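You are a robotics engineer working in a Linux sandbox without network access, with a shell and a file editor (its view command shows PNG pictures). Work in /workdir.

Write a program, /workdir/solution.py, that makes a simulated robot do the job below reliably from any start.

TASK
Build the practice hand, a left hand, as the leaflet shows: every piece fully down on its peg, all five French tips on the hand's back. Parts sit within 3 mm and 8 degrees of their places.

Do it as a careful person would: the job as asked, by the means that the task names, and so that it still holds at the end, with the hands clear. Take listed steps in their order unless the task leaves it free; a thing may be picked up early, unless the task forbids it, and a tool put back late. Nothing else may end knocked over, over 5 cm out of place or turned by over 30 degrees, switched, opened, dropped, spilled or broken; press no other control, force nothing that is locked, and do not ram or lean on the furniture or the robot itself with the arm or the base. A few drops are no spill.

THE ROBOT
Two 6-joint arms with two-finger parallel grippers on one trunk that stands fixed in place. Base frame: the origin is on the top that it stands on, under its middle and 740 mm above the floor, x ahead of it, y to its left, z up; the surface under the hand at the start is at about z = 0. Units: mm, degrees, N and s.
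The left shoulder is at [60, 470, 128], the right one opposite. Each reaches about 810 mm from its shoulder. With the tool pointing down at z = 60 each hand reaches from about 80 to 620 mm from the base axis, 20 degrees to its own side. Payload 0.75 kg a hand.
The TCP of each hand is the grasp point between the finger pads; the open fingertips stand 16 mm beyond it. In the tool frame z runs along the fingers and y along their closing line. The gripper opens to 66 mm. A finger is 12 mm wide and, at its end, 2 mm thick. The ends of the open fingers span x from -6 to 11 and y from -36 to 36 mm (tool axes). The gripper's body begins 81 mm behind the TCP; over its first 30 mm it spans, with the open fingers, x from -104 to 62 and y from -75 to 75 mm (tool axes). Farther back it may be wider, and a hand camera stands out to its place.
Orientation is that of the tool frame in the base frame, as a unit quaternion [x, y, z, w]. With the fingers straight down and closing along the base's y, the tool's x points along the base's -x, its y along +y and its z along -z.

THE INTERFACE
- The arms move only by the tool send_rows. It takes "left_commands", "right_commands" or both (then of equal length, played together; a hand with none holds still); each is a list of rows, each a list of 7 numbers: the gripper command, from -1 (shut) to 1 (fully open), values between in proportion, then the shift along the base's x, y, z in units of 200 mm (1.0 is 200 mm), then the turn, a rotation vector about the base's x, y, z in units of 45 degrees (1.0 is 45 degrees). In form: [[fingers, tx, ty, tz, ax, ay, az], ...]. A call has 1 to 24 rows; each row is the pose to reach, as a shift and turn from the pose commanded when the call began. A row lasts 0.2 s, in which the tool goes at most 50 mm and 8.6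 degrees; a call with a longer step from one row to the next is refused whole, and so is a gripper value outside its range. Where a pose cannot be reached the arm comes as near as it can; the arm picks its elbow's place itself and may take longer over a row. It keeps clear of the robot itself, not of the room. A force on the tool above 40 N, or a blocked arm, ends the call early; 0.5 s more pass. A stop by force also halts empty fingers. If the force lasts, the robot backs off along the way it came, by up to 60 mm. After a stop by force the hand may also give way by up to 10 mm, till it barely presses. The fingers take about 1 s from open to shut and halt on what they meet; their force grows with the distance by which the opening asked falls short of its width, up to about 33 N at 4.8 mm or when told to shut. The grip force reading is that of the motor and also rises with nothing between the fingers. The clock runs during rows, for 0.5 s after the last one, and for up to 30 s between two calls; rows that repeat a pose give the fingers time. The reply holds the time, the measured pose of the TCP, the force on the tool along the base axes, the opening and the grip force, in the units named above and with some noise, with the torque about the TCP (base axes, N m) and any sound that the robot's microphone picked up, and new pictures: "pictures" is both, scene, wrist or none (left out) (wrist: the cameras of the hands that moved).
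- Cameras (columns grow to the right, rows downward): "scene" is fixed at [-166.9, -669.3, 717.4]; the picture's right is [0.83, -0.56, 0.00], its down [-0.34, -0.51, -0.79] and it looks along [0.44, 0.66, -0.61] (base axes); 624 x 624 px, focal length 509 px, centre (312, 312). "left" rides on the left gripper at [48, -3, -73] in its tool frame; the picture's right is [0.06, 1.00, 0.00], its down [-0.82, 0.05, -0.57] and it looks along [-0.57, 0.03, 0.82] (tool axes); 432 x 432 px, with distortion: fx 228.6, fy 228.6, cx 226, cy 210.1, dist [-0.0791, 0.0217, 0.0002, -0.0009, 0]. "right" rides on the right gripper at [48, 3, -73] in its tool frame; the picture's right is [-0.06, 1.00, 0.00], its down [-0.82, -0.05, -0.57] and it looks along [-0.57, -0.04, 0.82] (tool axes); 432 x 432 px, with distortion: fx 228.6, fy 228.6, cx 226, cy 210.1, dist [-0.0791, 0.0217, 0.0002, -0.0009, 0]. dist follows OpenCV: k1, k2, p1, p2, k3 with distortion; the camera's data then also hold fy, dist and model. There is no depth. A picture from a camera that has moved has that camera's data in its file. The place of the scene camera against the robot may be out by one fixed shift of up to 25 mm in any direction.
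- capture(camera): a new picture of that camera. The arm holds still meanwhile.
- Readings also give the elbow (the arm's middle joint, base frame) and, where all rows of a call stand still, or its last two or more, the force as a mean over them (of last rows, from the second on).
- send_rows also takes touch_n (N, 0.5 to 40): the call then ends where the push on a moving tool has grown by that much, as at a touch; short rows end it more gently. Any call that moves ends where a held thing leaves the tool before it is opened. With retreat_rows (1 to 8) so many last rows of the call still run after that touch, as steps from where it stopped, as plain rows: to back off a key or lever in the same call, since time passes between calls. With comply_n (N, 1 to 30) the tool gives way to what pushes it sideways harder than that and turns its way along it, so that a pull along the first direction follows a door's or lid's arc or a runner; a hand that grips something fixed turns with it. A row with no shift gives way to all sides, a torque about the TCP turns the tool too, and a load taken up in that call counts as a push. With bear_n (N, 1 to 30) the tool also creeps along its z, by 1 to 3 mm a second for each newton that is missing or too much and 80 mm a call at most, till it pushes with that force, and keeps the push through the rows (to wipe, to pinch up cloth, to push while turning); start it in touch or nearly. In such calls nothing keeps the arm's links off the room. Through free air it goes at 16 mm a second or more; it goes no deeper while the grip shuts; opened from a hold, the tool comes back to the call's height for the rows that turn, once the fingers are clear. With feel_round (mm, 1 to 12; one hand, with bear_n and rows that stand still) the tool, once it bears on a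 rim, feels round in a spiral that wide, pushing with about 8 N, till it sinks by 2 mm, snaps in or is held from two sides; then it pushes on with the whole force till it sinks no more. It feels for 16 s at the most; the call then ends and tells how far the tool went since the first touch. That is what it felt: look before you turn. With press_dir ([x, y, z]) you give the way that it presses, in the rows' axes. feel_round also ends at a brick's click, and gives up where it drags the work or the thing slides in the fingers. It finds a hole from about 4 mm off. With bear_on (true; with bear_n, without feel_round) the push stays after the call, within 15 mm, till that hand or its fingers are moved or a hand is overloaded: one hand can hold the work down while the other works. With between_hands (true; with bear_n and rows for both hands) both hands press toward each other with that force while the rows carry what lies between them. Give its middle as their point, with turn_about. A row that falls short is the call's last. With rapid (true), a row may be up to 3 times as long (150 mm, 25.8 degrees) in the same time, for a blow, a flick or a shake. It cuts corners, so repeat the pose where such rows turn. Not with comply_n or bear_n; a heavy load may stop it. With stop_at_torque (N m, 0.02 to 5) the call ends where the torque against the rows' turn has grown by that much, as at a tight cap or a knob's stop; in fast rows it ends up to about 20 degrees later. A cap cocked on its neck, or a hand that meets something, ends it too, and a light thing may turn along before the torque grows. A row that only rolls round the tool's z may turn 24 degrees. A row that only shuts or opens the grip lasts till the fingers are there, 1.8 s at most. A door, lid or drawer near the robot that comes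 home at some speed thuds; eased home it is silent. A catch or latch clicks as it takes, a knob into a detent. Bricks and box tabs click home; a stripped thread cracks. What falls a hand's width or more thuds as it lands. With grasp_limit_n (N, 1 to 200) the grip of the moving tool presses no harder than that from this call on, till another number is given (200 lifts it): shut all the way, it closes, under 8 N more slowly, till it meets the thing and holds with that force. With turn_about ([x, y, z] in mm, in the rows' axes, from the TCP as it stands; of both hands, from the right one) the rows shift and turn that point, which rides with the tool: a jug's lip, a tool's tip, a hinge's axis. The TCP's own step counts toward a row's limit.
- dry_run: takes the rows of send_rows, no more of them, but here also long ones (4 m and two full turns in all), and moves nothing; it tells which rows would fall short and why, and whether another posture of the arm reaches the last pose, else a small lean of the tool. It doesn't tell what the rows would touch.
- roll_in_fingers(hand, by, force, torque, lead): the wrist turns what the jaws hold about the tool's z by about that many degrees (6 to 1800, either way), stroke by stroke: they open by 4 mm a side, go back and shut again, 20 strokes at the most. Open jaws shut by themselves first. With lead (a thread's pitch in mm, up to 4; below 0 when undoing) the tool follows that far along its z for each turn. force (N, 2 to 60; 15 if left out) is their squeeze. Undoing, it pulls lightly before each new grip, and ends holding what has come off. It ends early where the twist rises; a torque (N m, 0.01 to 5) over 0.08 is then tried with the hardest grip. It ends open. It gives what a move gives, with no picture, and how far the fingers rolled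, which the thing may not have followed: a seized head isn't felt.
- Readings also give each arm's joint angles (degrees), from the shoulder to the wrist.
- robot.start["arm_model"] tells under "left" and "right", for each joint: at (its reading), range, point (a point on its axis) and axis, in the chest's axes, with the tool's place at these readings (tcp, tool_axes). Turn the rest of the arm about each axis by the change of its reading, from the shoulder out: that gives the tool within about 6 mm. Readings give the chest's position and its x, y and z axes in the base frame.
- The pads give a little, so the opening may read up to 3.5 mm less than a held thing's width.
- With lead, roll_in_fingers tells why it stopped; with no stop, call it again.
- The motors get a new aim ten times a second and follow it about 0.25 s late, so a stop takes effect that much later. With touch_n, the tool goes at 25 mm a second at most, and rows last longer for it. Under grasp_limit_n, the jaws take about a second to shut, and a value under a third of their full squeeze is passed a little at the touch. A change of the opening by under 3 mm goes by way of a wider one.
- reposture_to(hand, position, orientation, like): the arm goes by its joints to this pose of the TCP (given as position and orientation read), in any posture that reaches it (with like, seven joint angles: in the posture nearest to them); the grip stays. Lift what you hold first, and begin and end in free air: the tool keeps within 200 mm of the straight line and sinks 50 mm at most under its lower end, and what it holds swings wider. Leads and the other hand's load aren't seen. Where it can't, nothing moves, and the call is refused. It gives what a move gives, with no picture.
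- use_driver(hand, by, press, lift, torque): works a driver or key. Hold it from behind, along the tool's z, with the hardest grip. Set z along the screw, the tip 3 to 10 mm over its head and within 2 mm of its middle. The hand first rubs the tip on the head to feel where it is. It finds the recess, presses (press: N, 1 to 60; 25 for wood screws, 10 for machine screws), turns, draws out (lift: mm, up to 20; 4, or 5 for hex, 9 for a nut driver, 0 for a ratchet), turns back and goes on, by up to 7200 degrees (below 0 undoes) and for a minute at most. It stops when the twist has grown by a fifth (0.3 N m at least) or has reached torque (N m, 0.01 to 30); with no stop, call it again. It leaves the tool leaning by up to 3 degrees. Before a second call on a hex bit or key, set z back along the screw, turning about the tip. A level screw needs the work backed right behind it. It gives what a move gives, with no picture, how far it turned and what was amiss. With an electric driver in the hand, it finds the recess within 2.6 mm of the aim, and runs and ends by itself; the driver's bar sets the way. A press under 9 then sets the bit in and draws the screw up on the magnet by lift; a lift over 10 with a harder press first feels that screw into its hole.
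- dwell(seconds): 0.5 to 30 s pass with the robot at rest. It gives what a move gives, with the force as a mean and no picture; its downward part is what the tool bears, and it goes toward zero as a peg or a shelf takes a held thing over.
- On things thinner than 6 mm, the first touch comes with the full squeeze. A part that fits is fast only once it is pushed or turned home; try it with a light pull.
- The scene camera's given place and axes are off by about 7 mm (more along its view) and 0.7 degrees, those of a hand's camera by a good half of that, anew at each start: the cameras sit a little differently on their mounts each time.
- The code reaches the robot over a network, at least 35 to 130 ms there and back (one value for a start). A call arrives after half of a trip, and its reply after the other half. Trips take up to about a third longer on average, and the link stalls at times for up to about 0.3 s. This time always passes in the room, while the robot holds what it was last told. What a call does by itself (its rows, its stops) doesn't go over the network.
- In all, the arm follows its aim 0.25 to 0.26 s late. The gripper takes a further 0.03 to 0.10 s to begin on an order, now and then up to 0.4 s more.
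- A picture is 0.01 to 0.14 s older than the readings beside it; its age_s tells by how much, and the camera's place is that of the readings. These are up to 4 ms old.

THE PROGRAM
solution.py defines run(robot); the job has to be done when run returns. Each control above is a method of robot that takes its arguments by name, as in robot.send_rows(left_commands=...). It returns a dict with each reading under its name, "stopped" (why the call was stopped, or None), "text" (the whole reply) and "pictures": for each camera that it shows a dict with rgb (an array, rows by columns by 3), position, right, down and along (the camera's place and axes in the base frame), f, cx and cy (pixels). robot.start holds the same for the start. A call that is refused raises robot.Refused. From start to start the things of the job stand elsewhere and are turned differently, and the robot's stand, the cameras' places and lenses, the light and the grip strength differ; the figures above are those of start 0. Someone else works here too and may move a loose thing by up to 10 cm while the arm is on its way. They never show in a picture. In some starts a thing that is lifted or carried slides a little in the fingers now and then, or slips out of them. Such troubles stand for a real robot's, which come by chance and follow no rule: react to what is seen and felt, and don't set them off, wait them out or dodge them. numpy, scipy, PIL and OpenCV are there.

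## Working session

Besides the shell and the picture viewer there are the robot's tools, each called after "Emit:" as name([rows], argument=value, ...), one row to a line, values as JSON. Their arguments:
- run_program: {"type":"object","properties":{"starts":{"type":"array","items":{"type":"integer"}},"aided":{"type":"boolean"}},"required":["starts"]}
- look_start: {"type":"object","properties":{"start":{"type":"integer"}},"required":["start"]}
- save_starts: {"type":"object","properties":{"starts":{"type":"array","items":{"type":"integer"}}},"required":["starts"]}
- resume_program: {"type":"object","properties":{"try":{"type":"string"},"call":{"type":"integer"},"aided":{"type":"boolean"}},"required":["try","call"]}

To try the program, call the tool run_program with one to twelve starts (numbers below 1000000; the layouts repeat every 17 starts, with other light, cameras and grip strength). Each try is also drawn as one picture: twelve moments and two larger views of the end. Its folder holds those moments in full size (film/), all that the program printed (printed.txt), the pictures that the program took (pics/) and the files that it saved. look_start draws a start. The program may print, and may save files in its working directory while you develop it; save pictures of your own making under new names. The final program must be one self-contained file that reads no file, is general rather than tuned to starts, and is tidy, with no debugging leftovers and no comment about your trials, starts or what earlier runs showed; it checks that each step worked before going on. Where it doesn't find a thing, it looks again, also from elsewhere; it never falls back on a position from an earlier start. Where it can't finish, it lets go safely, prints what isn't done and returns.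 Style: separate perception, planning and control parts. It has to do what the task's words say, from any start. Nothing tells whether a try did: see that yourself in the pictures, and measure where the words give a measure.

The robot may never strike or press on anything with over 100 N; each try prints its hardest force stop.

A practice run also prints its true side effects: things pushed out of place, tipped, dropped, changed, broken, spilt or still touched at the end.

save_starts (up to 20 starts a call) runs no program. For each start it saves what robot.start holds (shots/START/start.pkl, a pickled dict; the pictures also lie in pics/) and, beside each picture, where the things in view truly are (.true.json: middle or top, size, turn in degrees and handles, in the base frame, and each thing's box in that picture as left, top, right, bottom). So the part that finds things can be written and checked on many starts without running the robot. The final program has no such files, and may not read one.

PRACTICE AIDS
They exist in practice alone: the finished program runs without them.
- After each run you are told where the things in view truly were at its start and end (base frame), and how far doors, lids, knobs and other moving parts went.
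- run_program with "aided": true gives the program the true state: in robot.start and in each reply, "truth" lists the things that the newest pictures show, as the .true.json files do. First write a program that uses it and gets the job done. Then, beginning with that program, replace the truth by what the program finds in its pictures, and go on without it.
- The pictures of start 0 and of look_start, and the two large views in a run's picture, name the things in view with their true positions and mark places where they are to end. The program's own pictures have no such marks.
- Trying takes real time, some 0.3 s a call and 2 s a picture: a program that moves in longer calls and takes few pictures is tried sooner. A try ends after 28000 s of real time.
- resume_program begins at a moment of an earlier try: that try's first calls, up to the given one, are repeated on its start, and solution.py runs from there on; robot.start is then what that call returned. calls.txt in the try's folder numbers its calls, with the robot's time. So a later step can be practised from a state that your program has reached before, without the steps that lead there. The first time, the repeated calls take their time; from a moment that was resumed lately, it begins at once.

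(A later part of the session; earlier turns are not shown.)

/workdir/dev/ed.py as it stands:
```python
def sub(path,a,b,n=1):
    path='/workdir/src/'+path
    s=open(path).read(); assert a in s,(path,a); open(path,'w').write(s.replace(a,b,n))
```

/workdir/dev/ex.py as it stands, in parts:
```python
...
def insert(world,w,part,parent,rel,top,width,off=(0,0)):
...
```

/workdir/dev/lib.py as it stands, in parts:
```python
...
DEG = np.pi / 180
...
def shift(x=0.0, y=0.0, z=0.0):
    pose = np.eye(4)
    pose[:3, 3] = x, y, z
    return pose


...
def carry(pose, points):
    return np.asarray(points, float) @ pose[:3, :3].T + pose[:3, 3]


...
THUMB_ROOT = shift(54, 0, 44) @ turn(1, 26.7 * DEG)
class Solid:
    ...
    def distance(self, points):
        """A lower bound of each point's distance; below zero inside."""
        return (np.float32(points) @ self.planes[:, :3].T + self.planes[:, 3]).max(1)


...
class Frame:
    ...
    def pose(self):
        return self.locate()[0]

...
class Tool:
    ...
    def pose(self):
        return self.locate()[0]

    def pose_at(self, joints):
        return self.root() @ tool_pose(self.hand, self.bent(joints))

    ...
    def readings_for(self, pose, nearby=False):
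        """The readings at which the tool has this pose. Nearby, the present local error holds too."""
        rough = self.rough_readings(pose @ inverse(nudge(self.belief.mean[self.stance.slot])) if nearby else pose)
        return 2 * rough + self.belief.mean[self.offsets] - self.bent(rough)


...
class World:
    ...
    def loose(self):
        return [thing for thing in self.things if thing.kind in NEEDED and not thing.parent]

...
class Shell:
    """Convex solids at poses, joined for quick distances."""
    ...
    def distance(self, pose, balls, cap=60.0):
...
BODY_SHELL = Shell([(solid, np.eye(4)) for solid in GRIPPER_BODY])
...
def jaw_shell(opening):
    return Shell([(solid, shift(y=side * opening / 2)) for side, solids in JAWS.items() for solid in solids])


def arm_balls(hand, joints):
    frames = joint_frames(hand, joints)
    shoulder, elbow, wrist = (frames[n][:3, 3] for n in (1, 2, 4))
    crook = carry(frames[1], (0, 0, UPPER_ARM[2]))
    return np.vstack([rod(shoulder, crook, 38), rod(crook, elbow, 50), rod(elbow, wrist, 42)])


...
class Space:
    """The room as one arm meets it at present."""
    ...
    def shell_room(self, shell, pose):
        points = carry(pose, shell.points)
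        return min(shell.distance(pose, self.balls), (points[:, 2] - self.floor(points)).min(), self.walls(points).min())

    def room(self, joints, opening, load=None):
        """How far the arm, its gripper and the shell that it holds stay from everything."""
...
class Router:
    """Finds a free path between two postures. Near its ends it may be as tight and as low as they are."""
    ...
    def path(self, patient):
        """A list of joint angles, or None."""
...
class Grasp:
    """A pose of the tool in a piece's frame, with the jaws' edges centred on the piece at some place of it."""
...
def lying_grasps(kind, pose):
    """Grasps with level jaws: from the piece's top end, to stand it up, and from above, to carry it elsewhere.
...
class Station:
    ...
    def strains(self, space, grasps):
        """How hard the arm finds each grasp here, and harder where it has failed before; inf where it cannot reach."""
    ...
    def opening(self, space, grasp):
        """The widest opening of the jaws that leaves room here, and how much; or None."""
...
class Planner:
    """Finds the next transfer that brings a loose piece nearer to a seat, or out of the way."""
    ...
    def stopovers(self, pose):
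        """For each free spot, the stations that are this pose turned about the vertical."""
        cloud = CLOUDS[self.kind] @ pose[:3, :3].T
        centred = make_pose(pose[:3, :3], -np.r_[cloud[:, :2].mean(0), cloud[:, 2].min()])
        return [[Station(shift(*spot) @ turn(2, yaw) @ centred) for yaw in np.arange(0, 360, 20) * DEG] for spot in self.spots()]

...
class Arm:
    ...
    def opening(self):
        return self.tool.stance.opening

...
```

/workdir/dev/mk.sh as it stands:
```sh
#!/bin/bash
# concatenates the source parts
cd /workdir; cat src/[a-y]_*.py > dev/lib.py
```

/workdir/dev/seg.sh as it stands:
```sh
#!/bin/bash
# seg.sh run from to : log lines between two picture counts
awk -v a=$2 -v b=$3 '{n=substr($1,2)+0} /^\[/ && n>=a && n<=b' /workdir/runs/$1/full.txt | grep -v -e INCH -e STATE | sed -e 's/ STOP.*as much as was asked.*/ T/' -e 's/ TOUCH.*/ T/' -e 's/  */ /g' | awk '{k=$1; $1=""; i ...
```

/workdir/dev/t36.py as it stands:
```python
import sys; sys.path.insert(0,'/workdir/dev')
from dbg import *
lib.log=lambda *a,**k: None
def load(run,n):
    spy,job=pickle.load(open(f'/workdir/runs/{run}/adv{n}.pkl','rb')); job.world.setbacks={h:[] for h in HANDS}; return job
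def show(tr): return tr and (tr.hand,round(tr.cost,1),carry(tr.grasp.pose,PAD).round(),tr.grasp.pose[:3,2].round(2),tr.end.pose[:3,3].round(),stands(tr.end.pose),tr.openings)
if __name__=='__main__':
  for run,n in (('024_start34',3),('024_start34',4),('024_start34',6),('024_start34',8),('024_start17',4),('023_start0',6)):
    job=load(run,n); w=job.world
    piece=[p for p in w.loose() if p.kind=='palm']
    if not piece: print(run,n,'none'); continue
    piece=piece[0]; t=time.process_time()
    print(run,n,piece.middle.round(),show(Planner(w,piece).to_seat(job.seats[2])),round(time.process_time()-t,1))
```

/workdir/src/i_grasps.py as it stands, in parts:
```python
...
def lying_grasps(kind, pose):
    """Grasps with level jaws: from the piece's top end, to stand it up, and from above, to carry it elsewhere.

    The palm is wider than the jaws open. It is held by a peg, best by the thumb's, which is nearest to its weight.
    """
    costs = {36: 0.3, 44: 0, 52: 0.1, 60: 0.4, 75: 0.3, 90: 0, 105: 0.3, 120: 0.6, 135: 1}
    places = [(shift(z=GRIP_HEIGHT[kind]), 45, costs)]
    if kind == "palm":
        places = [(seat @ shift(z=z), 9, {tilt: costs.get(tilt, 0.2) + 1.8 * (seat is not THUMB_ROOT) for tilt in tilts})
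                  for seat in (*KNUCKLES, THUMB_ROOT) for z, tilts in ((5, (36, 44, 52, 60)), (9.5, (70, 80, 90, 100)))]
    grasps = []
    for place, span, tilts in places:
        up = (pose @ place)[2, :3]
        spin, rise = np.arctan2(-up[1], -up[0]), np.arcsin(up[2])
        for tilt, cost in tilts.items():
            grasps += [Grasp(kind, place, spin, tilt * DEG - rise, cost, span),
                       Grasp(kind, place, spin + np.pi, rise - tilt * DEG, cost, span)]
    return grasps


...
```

```bash
cd /workdir && cat > /tmp/a.py <<'E'
import sys; sys.path.insert(0,'/workdir/dev')
from t36 import *
job=load('024_start34',4); w=job.world
piece=[p for p in w.loose() if p.kind=='palm'][0]; print(piece.pose.round(2))
P=Planner(w,piece); gs=lying_grasps('palm',piece.pose)[-16:]
up=sum(P.stopovers(np.eye(4)),[])
for g in gs:
    T=piece.pose@g.pose
    print(carry(g.pose,PAD).round(),g.pose[:3,2].round(2),round(g.width,1),g.openings,[round(P.start.strains(P.spaces[h],[g])[0],1) for h in HANDS],g.openings and P.start.opening(P.spaces['right'],g),
      round(min(s.strains(P.spaces['right'],[g])[0] for s in up),1), g.openings and sum(bool(s.opening(P.spaces['right'],g)) for s in up if np.isfinite(s.strains(P.spaces['right'],[g])[0])))
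E
OMP_NUM_THREADS=1 python /tmp/a.py | sed 's/np.float64//g'
```

```text
[[   0.86   -0.04    0.51  207.1 ]
 [  -0.51   -0.07    0.86 -295.32]
 [   0.01   -1.     -0.08   24.45]
 [   0.      0.      0.      1.  ]]
[56. -0. 48.] [-0.37  0.64 -0.67] 11.5 [19] [(inf), (0.2)] None 0.7 36
[56. -0. 48.] [-0.37  0.64 -0.67] 11.5 [25, 19] [(inf), (inf)] None 0.3 42
[56. -0. 48.] [-0.33  0.74 -0.58] 11.4 [] [(inf), (0.0)] [] 0.9 []
[56. -0. 48.] [-0.33  0.74 -0.58] 11.4 [19] [(inf), (inf)] None 0.4 35
[56. -0. 48.] [-0.28  0.83 -0.48] 11.4 [] [(inf), (0.0)] [] 1.0 []
[56. -0. 48.] [-0.28  0.83 -0.48] 11.4 [] [(inf), (inf)] [] 0.5 []
[56. -0. 48.] [-0.23  0.9  -0.38] 11.4 [] [(inf), (0.0)] [] 1.1 []
[56. -0. 48.] [-0.23  0.9  -0.38] 11.4 [] [(inf), (inf)] [] 0.6 []
[58.  2. 52.] [-0.16  0.96 -0.23] 11.4 [19] [(inf), (0.0)] (19, np.float32(3.8221407)) 1.3 7
[58.  2. 52.] [-0.16  0.96 -0.23] 11.4 [19] [(inf), (inf)] None 0.7 0
[58.  2. 52.] [-0.08  0.99 -0.08] 11.3 [19] [(inf), (0.0)] (19, np.float32(3.834672)) 1.4 0
[58.  2. 52.] [-0.08  0.99 -0.08] 11.3 [19] [(inf), (inf)] None 0.9 0
[58.  2. 53.] [-0.01  1.    0.08] 11.3 [19] [(inf), (0.2)] (19, np.float32(3.83883)) 1.6 0
[58.  2. 53.] [-0.01  1.    0.08] 11.3 [] [(inf), (inf)] [] 0.9 []
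[58.  2. 53.] [0.07 0.97 0.23] 11.3 [] [(inf), (0.7)] [] 1.7 []
[58.  2. 53.] [0.07 0.97 0.23] 11.3 [] [(inf), (2.0)] [] 1.1 []
```

```bash
cd /workdir && cat > /tmp/a.py <<'E'
import sys; sys.path.insert(0,'/workdir/dev')
from t36 import *
cloud=np.pad(np.vstack([CLOUDS['palm'],CORNERS['palm']]),((0,0),(0,1)))
for z in (5,6.5):
  for tilt in (28,36,44,52,60):
    out=[]
    for spin,t in ((-90,tilt),(90,-tilt)):
        g=Grasp('palm',THUMB_ROOT@shift(z=z),spin*DEG,t*DEG,0,9)
        for wd in (12,17,19,25):
            out.append([round(Shell([(s,shift(y=side*wd/2)) for side in JAWS for s in JAWS[side][k:k+1]]).distance(g.pose,cloud),1) for k in (0,1)])
    print(z,tilt,out)
E
OMP_NUM_THREADS=1 python /tmp/a.py | sed 's/np.float64//g'
```

```text
5 28 [[0.6, 26.0], [2.3, 26.0], [2.3, 26.0], [1.7, 26.0], [0.6, 26.0], [2.7, 26.0], [2.7, 26.0], [1.7, 26.0]]
5 36 [[0.6, 28.2], [2.4, 28.2], [2.4, 28.2], [1.5, 28.2], [0.6, 28.2], [2.6, 28.2], [2.6, 28.2], [1.5, 28.2]]
5 44 [[0.5, 30.9], [1.9, 30.9], [1.9, 30.9], [1.3, 30.9], [0.6, 30.9], [1.9, 30.9], [1.9, 30.9], [1.3, 30.9]]
5 52 [[0.7, 34.0], [1.1, 34.0], [1.1, 34.0], [1.1, 34.0], [0.7, 34.0], [1.3, 34.0], [1.3, 34.0], [1.1, 34.0]]
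5 60 [[0.7, 36.8], [1.0, 36.8], [1.0, 36.8], [1.0, 36.8], [0.7, 36.8], [1.1, 36.8], [1.1, 36.8], [1.0, 36.8]]
6.5 28 [[0.4, 27.3], [2.9, 27.3], [3.7, 27.3], [2.2, 27.3], [0.4, 27.3], [2.9, 27.3], [3.8, 27.3], [2.2, 27.3]]
6.5 36 [[0.5, 29.4], [3.0, 29.4], [3.5, 29.4], [2.0, 29.4], [0.5, 29.4], [3.0, 29.4], [3.6, 29.4], [2.0, 29.4]]
6.5 44 [[0.4, 31.9], [2.9, 31.9], [3.0, 31.9], [1.7, 31.9], [0.4, 31.9], [2.9, 31.9], [3.0, 31.9], [1.7, 31.9]]
6.5 52 [[0.6, 34.9], [2.4, 34.9], [2.4, 34.9], [1.5, 34.9], [0.6, 34.9], [2.7, 34.9], [2.7, 34.9], [1.5, 34.9]]
6.5 60 [[0.7, 37.6], [2.4, 37.6], [2.4, 37.6], [1.3, 37.6], [0.7, 37.6], [2.6, 37.6], [2.6, 37.6], [1.3, 37.6]]
```

```bash
cd /workdir && cat > /tmp/e.py <<'E'
import sys; sys.path.insert(0,'/workdir/dev')
from ed import sub
sub('i_grasps.py','''for z, tilts in ((5, (36, 44, 52, 60)), (9.5, (70, 80, 90, 100)))]''','''for z, tilts in ((5 + 1.2 * (seat is THUMB_ROOT), (36, 44, 52, 60)), (9.5, (80, 90, 100)))]''')
E
python /tmp/e.py; bash dev/mk.sh; sed -i "s/('024_start34',8)/('024_start34',9)/" dev/t36.py; OMP_NUM_THREADS=1 python dev/t36.py | sed 's/np.float64//g;s/array//g'; grep -e STATE -e NOPLAN runs/024_start34/full.txt | sed -n 5,16p
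```

```text
024_start34 3 [ 438. -289.   13.] ('right', (1.8), ([58.,  2., 53.]), ([0.01, 0.99, 0.11]), ([ 251., -304.,   26.]), np.False_, (19, 19)) 3.8
024_start34 4 [ 237. -261.   21.] ('right', (3.0), ([11., -0., 93.]), ([-0.02,  0.83, -0.55]), ([ 236., -269.,    6.]), np.True_, (22, 22)) 1.3
024_start34 6 [ 253. -227.   21.] ('right', (3.0), ([11., -0., 93.]), ([-0.03,  0.83, -0.55]), ([ 236., -269.,    6.]), np.True_, (22, 22)) 1.2
024_start34 9 [ 212. -347.   15.] None 0.7
024_start17 4 [ 239. -261.   21.] ('right', (3.0), ([11., -0., 93.]), ([-0.02,  0.84, -0.55]), ([ 237., -269.,    6.]), np.True_, (22, 22)) 1.3
023_start0 6 [ 487. -347.   14.] None 0.5
[34] STATE 5 343 185
[35] STATE 6 367 194
[40] STATE 7 406 213
[40] STATE 8 411 214
[40] STATE 9 509 262
[41] NOPLAN palm [ 212. -347.   18.]
[47] STATE 10 578 296
[48] NOPLAN palm [ 212. -347.   18.]
[48] STATE 11 590 301
[49] NOPLAN palm [ 212. -347.   18.]
[49] STATE 12 607 306
[50] NOPLAN palm [ 213. -347.   18.]
```

```bash
cd /workdir && cat > /tmp/a.py <<'E'
import sys; sys.path.insert(0,'/workdir/dev')
from t36 import *
for run,n in (('024_start34',4),('024_start34',9),('023_start0',6)):
  job=load(run,n); w=job.world
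  piece=[p for p in w.loose() if p.kind=='palm'][0]; print(piece.pose[:3].round(2).tolist())
  P=Planner(w,piece); gs=lying_grasps('palm',piece.pose)[-14:]
  up=sum(P.stopovers(np.eye(4)),[]); sp=P.spaces['right']
  for g in gs:
    T=piece.pose@g.pose; s=P.start.strains(sp,[g])[0]; q=sp.tool.readings_for(T)
    if not np.isfinite(s): print('  x',(q/DEG).round()); continue
    print(T[:3,2].round(2),g.openings,round(s,1),(q/DEG).round(),g.openings and P.start.opening(sp,g),'jaw',round(sp.shell_room(jaw_shell(19),T)),'body',round(sp.shell_room(BODY_SHELL,T)),'z',round(carry(T,BODY_SHELL.points)[:,2].min()),
      round(min(s.strains(sp,[g])[0] for s in up),1))
E
OMP_NUM_THREADS=1 python /tmp/a.py | sed 's/np.float64//g'
```

```text
[[0.86, -0.04, 0.51, 207.1], [-0.51, -0.07, 0.86, -295.32], [0.01, -1.0, -0.08, 24.45]]
[-0.68 -0.43 -0.59] [25, 19] 0.2 [ 38.  38.  90.   2. 107.   4.] None jaw 11 body -29 z -6 0.7
  x [  38.   36.   91.    2.  107. -176.]
[-0.61 -0.39 -0.69] [25, 19] 0.0 [38. 32. 95.  2. 99.  5.] None jaw 11 body -21 z 15 0.9
  x [  38.   31.   96.    2.  100. -175.]
[-0.52 -0.33 -0.79] [25, 19] 0.0 [ 39.  27. 101.   1.  92.   5.] None jaw 12 body -11 z 36 1.0
  x [  39.   25.  102.    1.   92. -175.]
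[-0.42 -0.27 -0.87] [25, 19] 0.0 [ 39.  21. 106.   1.  84.   5.] None jaw 12 body 3 z 57 1.1
  x [  39.   20.  108.    1.   84. -175.]
[-0.15 -0.09 -0.98] [19] 0.0 [ 40.   8. 121.  -1.  62.   7.] (19, np.float32(3.834672)) jaw 11 body 36 z 102 1.4
  x [  40.    7.  122.   -1.   62. -173.]
[ 0.  0. -1.] [19] 0.2 [ 41.   2. 128.  -2.  51.   8.] (19, np.float32(3.83883)) jaw 11 body 55 z 114 1.6
  x [  41.    0.  130.   -2.   51. -172.]
[ 0.15  0.09 -0.98] [] 0.7 [ 42.  -4. 136.  -5.  39.  11.] [] jaw 5 body 28 z 102 1.7
[ 0.15  0.09 -0.98] [] 2.0 [  42.   -5.  138.   -5.   39. -168.] [] jaw 5 body 24 z 102 1.1
[[0.93, -0.03, -0.37, 220.96], [-0.37, -0.06, -0.92, -302.27], [-0.0, 1.0, -0.07, 18.0]]
[-0.07  0.81 -0.59] [25, 19] 1.0 [-19.   9. 148.  52.  66.  23.] None jaw -41 body -49 z -13 0.6
[-0.07  0.81 -0.59] [25, 19] 1.5 [ -18.    7.  149.   52.   67. -155.] None jaw -36 body -51 z 23 0.2
[-0.06  0.72 -0.69] [25, 19] 1.0 [-14.   2. 149.  49.  61.  32.] None jaw -35 body -37 z 9 0.9
[-0.06  0.72 -0.69] [25, 19] 1.4 [ -13.    1.  149.   49.   61. -147.] None jaw -30 body -41 z 38 0.3
[-0.05  0.61 -0.79] [25, 19] 0.9 [ -8.  -4. 150.  45.  56.  42.] None jaw -29 body -24 z 30 1.1
[-0.05  0.61 -0.79] [25, 19] 1.3 [  -7.   -5.  150.   45.   56. -136.] None jaw -26 body -29 z 53 0.4
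[-0.04  0.5  -0.87] [19] 1.0 [ -2.  -8. 149.  38.  51.  54.] None jaw -24 body -15 z 51 1.2
[-0.04  0.5  -0.87] [19] 1.2 [   0.   -9.  149.   38.   51. -124.] None jaw -22 body -16 z 68 0.5
[-0.01  0.17 -0.98] [19] 0.9 [ 17. -13. 147.  12.  45.  92.] None jaw -17 body 17 z 96 1.5
[-0.01  0.17 -0.98] [19] 0.8 [ 19. -13. 147.  12.  45. -86.] None jaw -16 body 16 z 96 0.8
[ 0. -0. -1.] [19] 0.7 [ 27. -11. 145.  -2.  47. 112.] None jaw -16 body 34 z 108 1.6
[-0.  0. -1.] [] 0.5 [ 28. -11. 144.  -2.  47. -67.] [] jaw -17 body 34 z 108 0.8
[ 0.01 -0.17 -0.98] [] 0.8 [ 35.  -8. 142. -13.  52. 127.] [] jaw -17 body 49 z 96 1.7
[ 0.01 -0.17 -0.98] [] 0.5 [ 37.  -7. 141. -13.  52. -51.] [] jaw -18 body 49 z 96 1.0
[[0.18, -0.08, 0.98, 441.66], [-0.98, 0.01, 0.18, -346.99], [-0.02, -1.0, -0.08, 17.63]]
  x [nan nan nan nan nan nan]
  x [nan nan nan nan nan nan]
  x [  4.  65.  32.  15. 127.  24.]
  x [   4.   63.   36.   15.  125. -156.]
  x [  5.  56.  47.  11. 114.  22.]
  x [   5.   54.   50.   11.  113. -158.]
[-0.48  0.14 -0.87] [19] 0.2 [  6.  48.  58.   9. 102.  21.] None jaw 3 body -81 z 49 1.1
[-0.48  0.14 -0.87] [19] 0.9 [   6.   47.   61.    9.  102. -159.] None jaw 10 body -75 z 66 0.6
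[-0.17  0.05 -0.98] [19] 0.1 [ 9. 33. 81.  2. 76. 23.] None jaw 9 body -48 z 94 1.4
[-0.17  0.05 -0.98] [19] 0.7 [   9.   32.   83.    2.   75. -157.] None jaw 9 body -4 z 94 0.8
[ 0.  0. -1.] [19] 0.1 [10. 27. 91. -2. 63. 26.] None jaw 10 body -24 z 106 1.6
[ 0.  0. -1.] [] 0.6 [  11.   26.   93.   -2.   62. -153.] [] jaw 10 body 25 z 106 0.9
[ 0.17 -0.05 -0.98] [] 0.4 [ 13.  22. 100.  -8.  50.  32.] [] jaw 9 body -6 z 94 1.7
[ 0.17 -0.05 -0.98] [] 0.9 [  13.   21.  102.   -9.   49. -147.] [] jaw 9 body 21 z 94 1.0
```

```bash
cd /workdir && sed -i 's/+ 1.8 \* (seat is not THUMB_ROOT)/+ 3 * (seat is not THUMB_ROOT)/' src/i_grasps.py && bash dev/mk.sh && OMP_NUM_THREADS=1 python dev/t36.py | sed 's/np.float64//g;s/array//g' | head -3; cat solution.py; sed -i 's/2500/520/' solution.py
```

```text
024_start34 3 [ 438. -289.   13.] ('right', (1.8), ([58.,  2., 53.]), ([0.01, 0.99, 0.11]), ([ 251., -304.,   26.]), np.False_, (19, 19)) 4.3
024_start34 4 [ 237. -261.   21.] ('right', (1.7), ([58.,  2., 53.]), ([-0.01,  1.  ,  0.08]), ([ 237., -306.,   24.]), np.False_, (19, 19)) 8.0
024_start34 6 [ 253. -227.   21.] ('right', (1.7), ([58.,  2., 53.]), ([-0.01,  1.  ,  0.08]), ([ 235., -306.,   24.]), np.False_, (19, 19)) 5.6
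import sys; sys.path.insert(0,'/workdir/dev')
from dbg import *
drive(globals(),2500)
```

Emit:
run_program(starts=[12,34], aided=true)

```text
start 12: the program ran to its end; ended at 240 s after 93 calls; force stops 0; side effects: none; picture: runs/025_start12/film.png
truly, at the start (base frame, mm): wrist piece middle [269.0, -142.0, 37.0], turned -113.0 degrees; gold cuff middle [36.0, -237.0, 9.0], turned -69.0 degrees; palm piece middle [342.0, -287.0, 56.0], turned -123.0 degrees; long finger joint middle [389.0, 317.0, 24.0], turned 164.0 degrees; short finger joint middle [145.0, 348.0, 16.0], turned -12.0 degrees; fingertip middle [133.0, 58.0, 22.0], turned -180.0 degrees; long finger joint middle [190.0, 100.0, 30.0], turned -161.0 degrees; short finger joint middle [187.0, -120.0, 22.0], turned 75.0 degrees; fingertip middle [429.0, 261.0, 16.0], turned 160.0 degrees; long finger joint middle [359.0, 85.0, 30.0], turned 0.0 degrees; short finger joint middle [291.0, 353.0, 16.0], turned 130.0 degrees; fingertip middle [134.0, -73.0, 22.0], turned -128.0 degrees; long finger joint middle [370.0, 387.0, 24.0], turned -165.0 degrees; short finger joint middle [69.0, 212.0, 22.0], turned -57.0 degrees; fingertip middle [176.0, 186.0, 22.0], turned 34.0 degrees; thumb joint middle [183.0, -59.0, 26.0], turned -140.0 degrees
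truly, at the end (base frame, mm): wrist piece middle [275.0, -10.0, 55.0], turned -89.0 degrees; gold cuff middle [36.0, -237.0, 9.0], turned -69.0 degrees; palm piece middle [342.0, -287.0, 56.0], turned -123.0 degrees; long finger joint middle [389.0, 317.0, 24.0], turned 164.0 degrees; short finger joint middle [145.0, 348.0, 16.0], turned -12.0 degrees; fingertip middle [133.0, 58.0, 22.0], turned -180.0 degrees; long finger joint middle [190.0, 100.0, 30.0], turned -161.0 degrees; short finger joint middle [187.0, -120.0, 22.0], turned 75.0 degrees; fingertip middle [429.0, 261.0, 16.0], turned 160.0 degrees; long finger joint middle [359.0, 85.0, 30.0], turned 0.0 degrees; short finger joint middle [291.0, 353.0, 16.0], turned 130.0 degrees; fingertip middle [134.0, -73.0, 22.0], turned -128.0 degrees; long finger joint middle [370.0, 387.0, 24.0], turned -165.0 degrees; thumb joint middle [183.0, -59.0, 26.0], turned -140.0 degrees; thumb tip middle [164.0, -311.0, 24.0], turned 107.0 degrees; teal work board middle [215.0, -10.0, 9.0], turned -90.0 degrees
cuff: the left arm finds no way
cuff: the left arm finds no way
cuff: the left arm finds no way
cuff: the left arm finds no way
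cuff: the left arm finds no way
cuff: the left arm finds no way
cuff: the left arm finds no way
cuff: the left arm finds no way
cuff: the left arm finds no way
cuff: the left arm finds no way
cuff: the left arm finds no way
cuff: the left arm finds no way
cuff: the left arm finds no way
cuff: the left arm finds no way
cuff: the left arm finds no way
cuff: the left arm finds no way
cuff: the left arm finds no way
cuff: the left arm finds no way
cuff: the left arm finds no way
cuff: the left arm finds no way
cuff: the left arm finds no way
cuff: the left arm finds no way
cuff: the left arm finds no way
cuff: the left arm finds no way
palm: the left arm finds no way
palm: the left arm finds no way
palm: the left arm finds no way
palm: the left arm finds no way
palm: the left arm finds no way
palm: the left arm finds no way
palm: the left arm finds no way
palm: the left arm finds no way
palm: the left arm finds no way
palm: the left arm finds no way
palm: the left arm finds no way
palm: the left arm finds no way
palm: the left arm finds no way
palm: the left arm finds no way
palm: the left arm finds no way
palm: the left arm finds no way
palm: the left arm finds no way
palm: the left arm finds no way
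palm: the left arm finds no way
palm: the left arm finds no way
palm: the left arm finds no way
palm: the left arm finds no way
palm: the left arm finds no way
palm: the left arm finds no way
Not done: the cuff is not on; the palm is not on; the thumb joint is not on; the little finger's long joint is not on; the ring finger's long joint is not on; the middle finger's long joint is not on; the index finger's long joint is not on; the little finger's short joint is not on; the ring finger's short joint is not on; the middle finger's short joint is not on; the index finger's short joint is not on; the thumb tip is not on; the little fingertip is not on; the ring fingertip is not on; the middle fingertip is not on; the index fingertip is not on
cpu 900

start 34: the program ran to its end; ended at 537 s after 279 calls; force stops 0; side effects: none; picture: runs/025_start34/film.png
truly, at the start (base frame, mm): wrist piece middle [278.0, -154.0, 37.0], turned 104.0 degrees; gold cuff middle [110.0, -168.0, 12.0], turned 102.0 degrees; palm piece middle [438.0, -290.0, 14.0], turned -91.0 degrees; long finger joint middle [133.0, 217.0, 30.0], turned -114.0 degrees; short finger joint middle [103.0, 144.0, 22.0], turned -138.0 degrees; fingertip middle [129.0, 0.0, 22.0], turned -22.0 degrees; long finger joint middle [277.0, 123.0, 30.0], turned 0.0 degrees; short finger joint middle [77.0, 274.0, 22.0], turned -171.0 degrees; fingertip middle [136.0, -73.0, 22.0], turned -47.0 degrees; long finger joint middle [204.0, 371.0, 24.0], turned -155.0 degrees; short finger joint middle [64.0, 118.0, 22.0], turned 24.0 degrees; fingertip middle [251.0, 392.0, 16.0], turned 44.0 degrees; long finger joint middle [298.0, 344.0, 9.0], turned -1.0 degrees; short finger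 joint middle [36.0, 170.0, 16.0], turned -162.0 degrees; fingertip middle [188.0, -46.0, 22.0], turned 23.0 degrees; thumb joint middle [176.0, 21.0, 26.0], turned -127.0 degrees
truly, at the end (base frame, mm): wrist piece middle [275.0, -10.0, 55.0], turned 90.0 degrees; gold cuff middle [275.0, -9.0, 30.0], turned 89.0 degrees; palm piece middle [236.0, -258.0, 56.0], turned 40.0 degrees; long finger joint middle [133.0, 217.0, 30.0], turned -114.0 degrees; short finger joint middle [103.0, 144.0, 22.0], turned -138.0 degrees; fingertip middle [129.0, 0.0, 22.0], turned -22.0 degrees; long finger joint middle [277.0, 123.0, 30.0], turned 0.0 degrees; short finger joint middle [77.0, 274.0, 22.0], turned -171.0 degrees; fingertip middle [136.0, -73.0, 22.0], turned -47.0 degrees; long finger joint middle [204.0, 371.0, 24.0], turned -155.0 degrees; short finger joint middle [64.0, 118.0, 22.0], turned 24.0 degrees; fingertip middle [251.0, 392.0, 16.0], turned 44.0 degrees; long finger joint middle [298.0, 344.0, 9.0], turned -1.0 degrees; short finger joint middle [36.0, 170.0, 16.0], turned -162.0 degrees; fingertip middle [188.0, -46.0, 22.0], turned 23.0 degrees; thumb joint middle [176.0, 21.0, 26.0], turned -127.0 degrees
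palm: the right arm was stopped: stopped in row 7 (right hand): the held thing left the tool; the commanded pose is now the measured one
ended by OutOfTime
Not done: the palm is not on; the thumb joint is not on; the little finger's long joint is not on; the ring finger's long joint is not on; the middle finger's long joint is not on; the index finger's long joint is not on; the little finger's short joint is not on; the ring finger's short joint is not on; the middle finger's short joint is not on; the index finger's short joint is not on; the thumb tip is not on; the little fingertip is not on; the ring fingertip is not on; the middle fingertip is not on; the index fingertip is not on
cpu 84
```

```bash
cd /workdir && grep -e "no way" -e MOVE runs/025_start12/full.txt | head -5; dev/seg.sh 025_start12 3 13 260 | head -20; dev/seg.sh 025_start34 24 44 330
```

```text
[1] MOVE wrist piece wrist piece [ 272. -139.   29.] True right 0.4 seat
[11]     no way [ 94.   1. 136. -93.  50. 133.] [ 13. -26. 103.  -0. 103.  13.] [15, 37]
[11]     TROUBLE2 the left arm finds no way
[11]     no way [ 94.   1. 136. -93.  50. 133.] [ 13. -26. 103.  -0. 103.  13.] [15, 37]
[11]     TROUBLE2 the left arm finds no way

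[3] seen 0.88 | 0.25 -0.21 12.5 | 0.48 -1.25 4.8 | -0.46 0.38 3.4 | -0.37 0.62 2.0 | 0.15 0.44 0.8 | grasp 0.1 0.4 0.8 0.0 -0.4 -0.1 | width 37.0 of 39.8 |
[4] seen 0.87 | held 0.84 |
[5] hold -0.6 -0.1 1.1 0.2 -0.1 1.0 | helper [ 0.73 -0.62 -0.28] 0.65 | held 0.70 |
[6] askew 0.8 2.8 -2.5 47.8 0.5 0.9 -0.1 | askew 0.8 2.8 -2.5 47.8 0.5 0.9 -0.1 | 2.84 -2.50 17.8 | 2.07 -1.71 13.2 | -0.11 -0.29 2.9 |
[7] seen 0.74 0.79 | seen 0.0 0.2 32.6 0.9 1.5 -0.0 0.53 | 0.00 0.15 10.6 | 0.51 0.14 5.9 | -1.27 0.72 0.4 | -0.30 0.35 0.2 |
[8] seen 0.81 0.85 | seen -0.4 0.5 21.9 0.7 1.4 0.1 0.55 | -0.41 0.45 1.4 | gate -0.4 0.5 21.9 0.7 1.4 0.1 True | T | felt -0.7 0.0 -0.5 0.3 0.7 0.3 True |
[9] seen 0.83 0.58 | seen -0.6 0.2 -0.1 0.2 0.2 0.2 0.67 |
[10] seen 0.85 0.56 | seen -0.4 0.2 0.1 0.1 -0.1 0.3 0.66 | left -0.4 0.2 0.1 0.1 -0.1 0.3 0.79 0.3 |
[11] seen 0.84 0.68 | seen -0.4 0.2 -0.0 -0.0 0.1 0.0 0.62 | no way [ 94. 1. 136. -93. 50. 133.] [ 13. -26. 103. -0. 103. 13.] [15, 37] | TROUBLE2 the left arm finds no way | no way [ 94. 1. 136. -93. 50. 133.] [ 13. -26. 103. -0. 103. 13.] [15, 37] | TROUBLE2


[24] MOVE palm palm [ 437. -290. 14.] False right 1.7 False |
[25] seen 0.76 | 0.05 0.45 27.0 | -0.58 -0.68 11.0 | -0.18 0.48 5.5 | 0.17 0.30 2.0 |
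[26] seen 0.70 | 0.10 0.08 13.8 | 0.02 -0.42 6.9 | 0.94 0.54 2.0 | 0.27 -0.86 1.5 | grasp 0.3 -0.9 1.5 -0.2 0.5 -0.1 | width 10.6 of 11.3 |
[27] seen 0.64 | held 0.64 |
[28] hold -0.7 0.2 0.6 -1.7 -0.2 -0.4 | held 0.62 |
[29] askew 0.2 -1.3 0.4 24.7 -3.2 2.9 0.2 | askew 0.2 -1.3 0.4 24.7 -3.2 2.9 0.2 | -1.25 0.42 21.7 | 0.33 0.15 9.1 | 0.65 -0.83 3.7 | 0.21 -0.62 0.9 | down 0.2 -0.3 -1.2 0.4 -0.3 0.8 | palm 270 100 22043 0.79 | palm 90 44 19157 0.21 | palm 90 232 17638 0.09 | palm 270 288 17152 0.11 |
[30] MOVE palm palm [ 238. -261. 21.] False right 1.8 True |
[31] seen 0.67 | -1.31 0.87 26.3 | -1.71 0.59 12.0 | -1.41 -0.40 4.6 | -0.17 -0.41 2.0 |
[32] seen 0.70 | 0.12 -0.45 13.3 | -0.20 0.27 4.8 | 0.04 0.02 2.4 | -0.28 -0.19 0.6 | grasp -0.3 -0.2 0.6 0.2 -0.2 -0.2 | width 10.3 of 11.3 |
[33] seen 0.66 | held 0.65 |
[34] hold 0.1 0.1 0.4 -0.2 -0.7 -0.5 | held 0.69 |
[35] askew 0.4 -1.6 0.6 24.9 -3.3 1.3 -0.9 | askew 0.4 -1.6 0.6 24.9 -3.3 1.3 -0.9 | -1.60 0.64 21.9 | 0.12 0.92 9.3 | -0.27 -1.00 3.3 | 0.24 -0.28 1.1 | down -0.4 -0.0 0.3 -0.2 0.5 0.1 | palm None 140 11798 0.84 |
[36] MOVE palm palm [ 237. -261. 51.] True right 0.7 seat |
[37] seen 0.86 | 0.33 0.12 24.5 | 1.45 0.73 8.0 | 0.50 -0.85 4.3 | 0.32 0.31 1.9 |
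[38] seen 0.86 | 0.11 0.52 13.9 | 0.55 -0.88 6.2 | -0.50 -0.07 1.6 | -0.45 -0.21 1.1 | grasp -0.4 -0.2 1.1 0.7 0.2 -0.4 | width 24.5 of 29.2 |
[39] seen 0.79 | held 0.78 |
[40] hold 0.7 0.3 0.8 -0.2 0.3 -0.5 | STOP stopped in row 7 (right hand): the held thing left the tool; the commanded pose is now the measured one | TROUBLE the right arm was stopped: stopped in row 7 (right hand): the held thing left the tool; the commanded pose is now the measured one [ 265. -198. 136.] | palm 90 72 11990 0.82
[41] palm 90 72 22496 0.72 | palm 270 128 19176 0.15 | palm 270 292 17989 0.15 | palm 90 256 17310 0.08 |
[42] MOVE palm palm [ 272. -192. 20.] False right 2.2 False |
[43] seen 0.78 | 0.42 -0.18 25.8 | -2.28 1.00 11.1 | -0.65 0.53 4.3 | -0.16 0.26 1.9 |
[44] seen 0.74 | -0.36 0.37 13.6 | 0.67 0.81 5.3 | -0.18 -0.36 2.2 | -0.68 -0.83 1.3 | 0.05 -0.23 -0.7 | grasp 0.0 -0.2 -0.7 -0.2 -0.8 0.9 | width 10.6 of 11.2 |
```

```bash
cd /workdir && cat > /tmp/a.py <<'E'
import sys; sys.path.insert(0,'/workdir/dev')
from dbg import *
lib.log=lambda *a,**k: None
spy,job=pickle.load(open('/workdir/runs/025_start12/adv2.pkl','rb')); w=job.world
L=job.workers['left']; R=job.workers['right']
print(L.tool.pose[:3].round(2),R.tool.pose[:3].round(2),(R.arm.joints/DEG).round())
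for parked in (False,True):
    sp=Space(w,'left',parked=parked); t=time.process_time()
    q=L.arm.joints; T=sp.tool.pose_at(q); arm=arm_balls('left',q)
    print(sp.shell_room(jaw_shell(66),T),sp.shell_room(BODY_SHELL,T),(cdist(arm[:,:3],sp.tall[:,:3])-arm[:,3:]-sp.tall[:,3]).min())
    p=Router(sp,q,L.home,66,None).path(True); print(parked,p and [(x/DEG).round() for x in p],time.process_time()-t)
    print([round(sp.room(x,66)) for x in np.linspace(q,L.home,30)])
E
OMP_NUM_THREADS=1 python /tmp/a.py; ls runs/025_start12/film | head -3
```

```text
[[ -0.31   0.65   0.7  169.55]
 [  0.25   0.76  -0.6   81.19]
 [ -0.92  -0.01  -0.4  128.17]] [[  0.04  -1.    -0.   276.89]
 [ -0.99  -0.04  -0.1    1.56]
 [  0.1    0.01  -0.99 103.48]] [ 67.  40.  54.  -4.  93. -23.]
15.4803466796875 51.987892150878906 149.11555410378693
False None 9.440448492
[15, -1, 1, -3, -19, -25, -26, -31, -29, -19, -4, 9, 21, 18, 16, 14, 13, 11, 11, 11, 11, 12, 13, 15, 17, 20, 24, 27, 32, 37]
56.415618896484375 60.0 149.11555410378693
True [array([ 14., -22.,  86.,  -0., 116.,  13.]), array([ 13., -26., 103.,  -0., 103.,  13.])] 0.23618498199999927
[56, 57, 57, 57, 52, 48, 43, 39, 35, 31, 27, 24, 21, 18, 16, 14, 13, 11, 11, 11, 11, 12, 13, 15, 17, 20, 24, 27, 32, 37]
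00_0s.png
01_7s.png
02_28s.png
```

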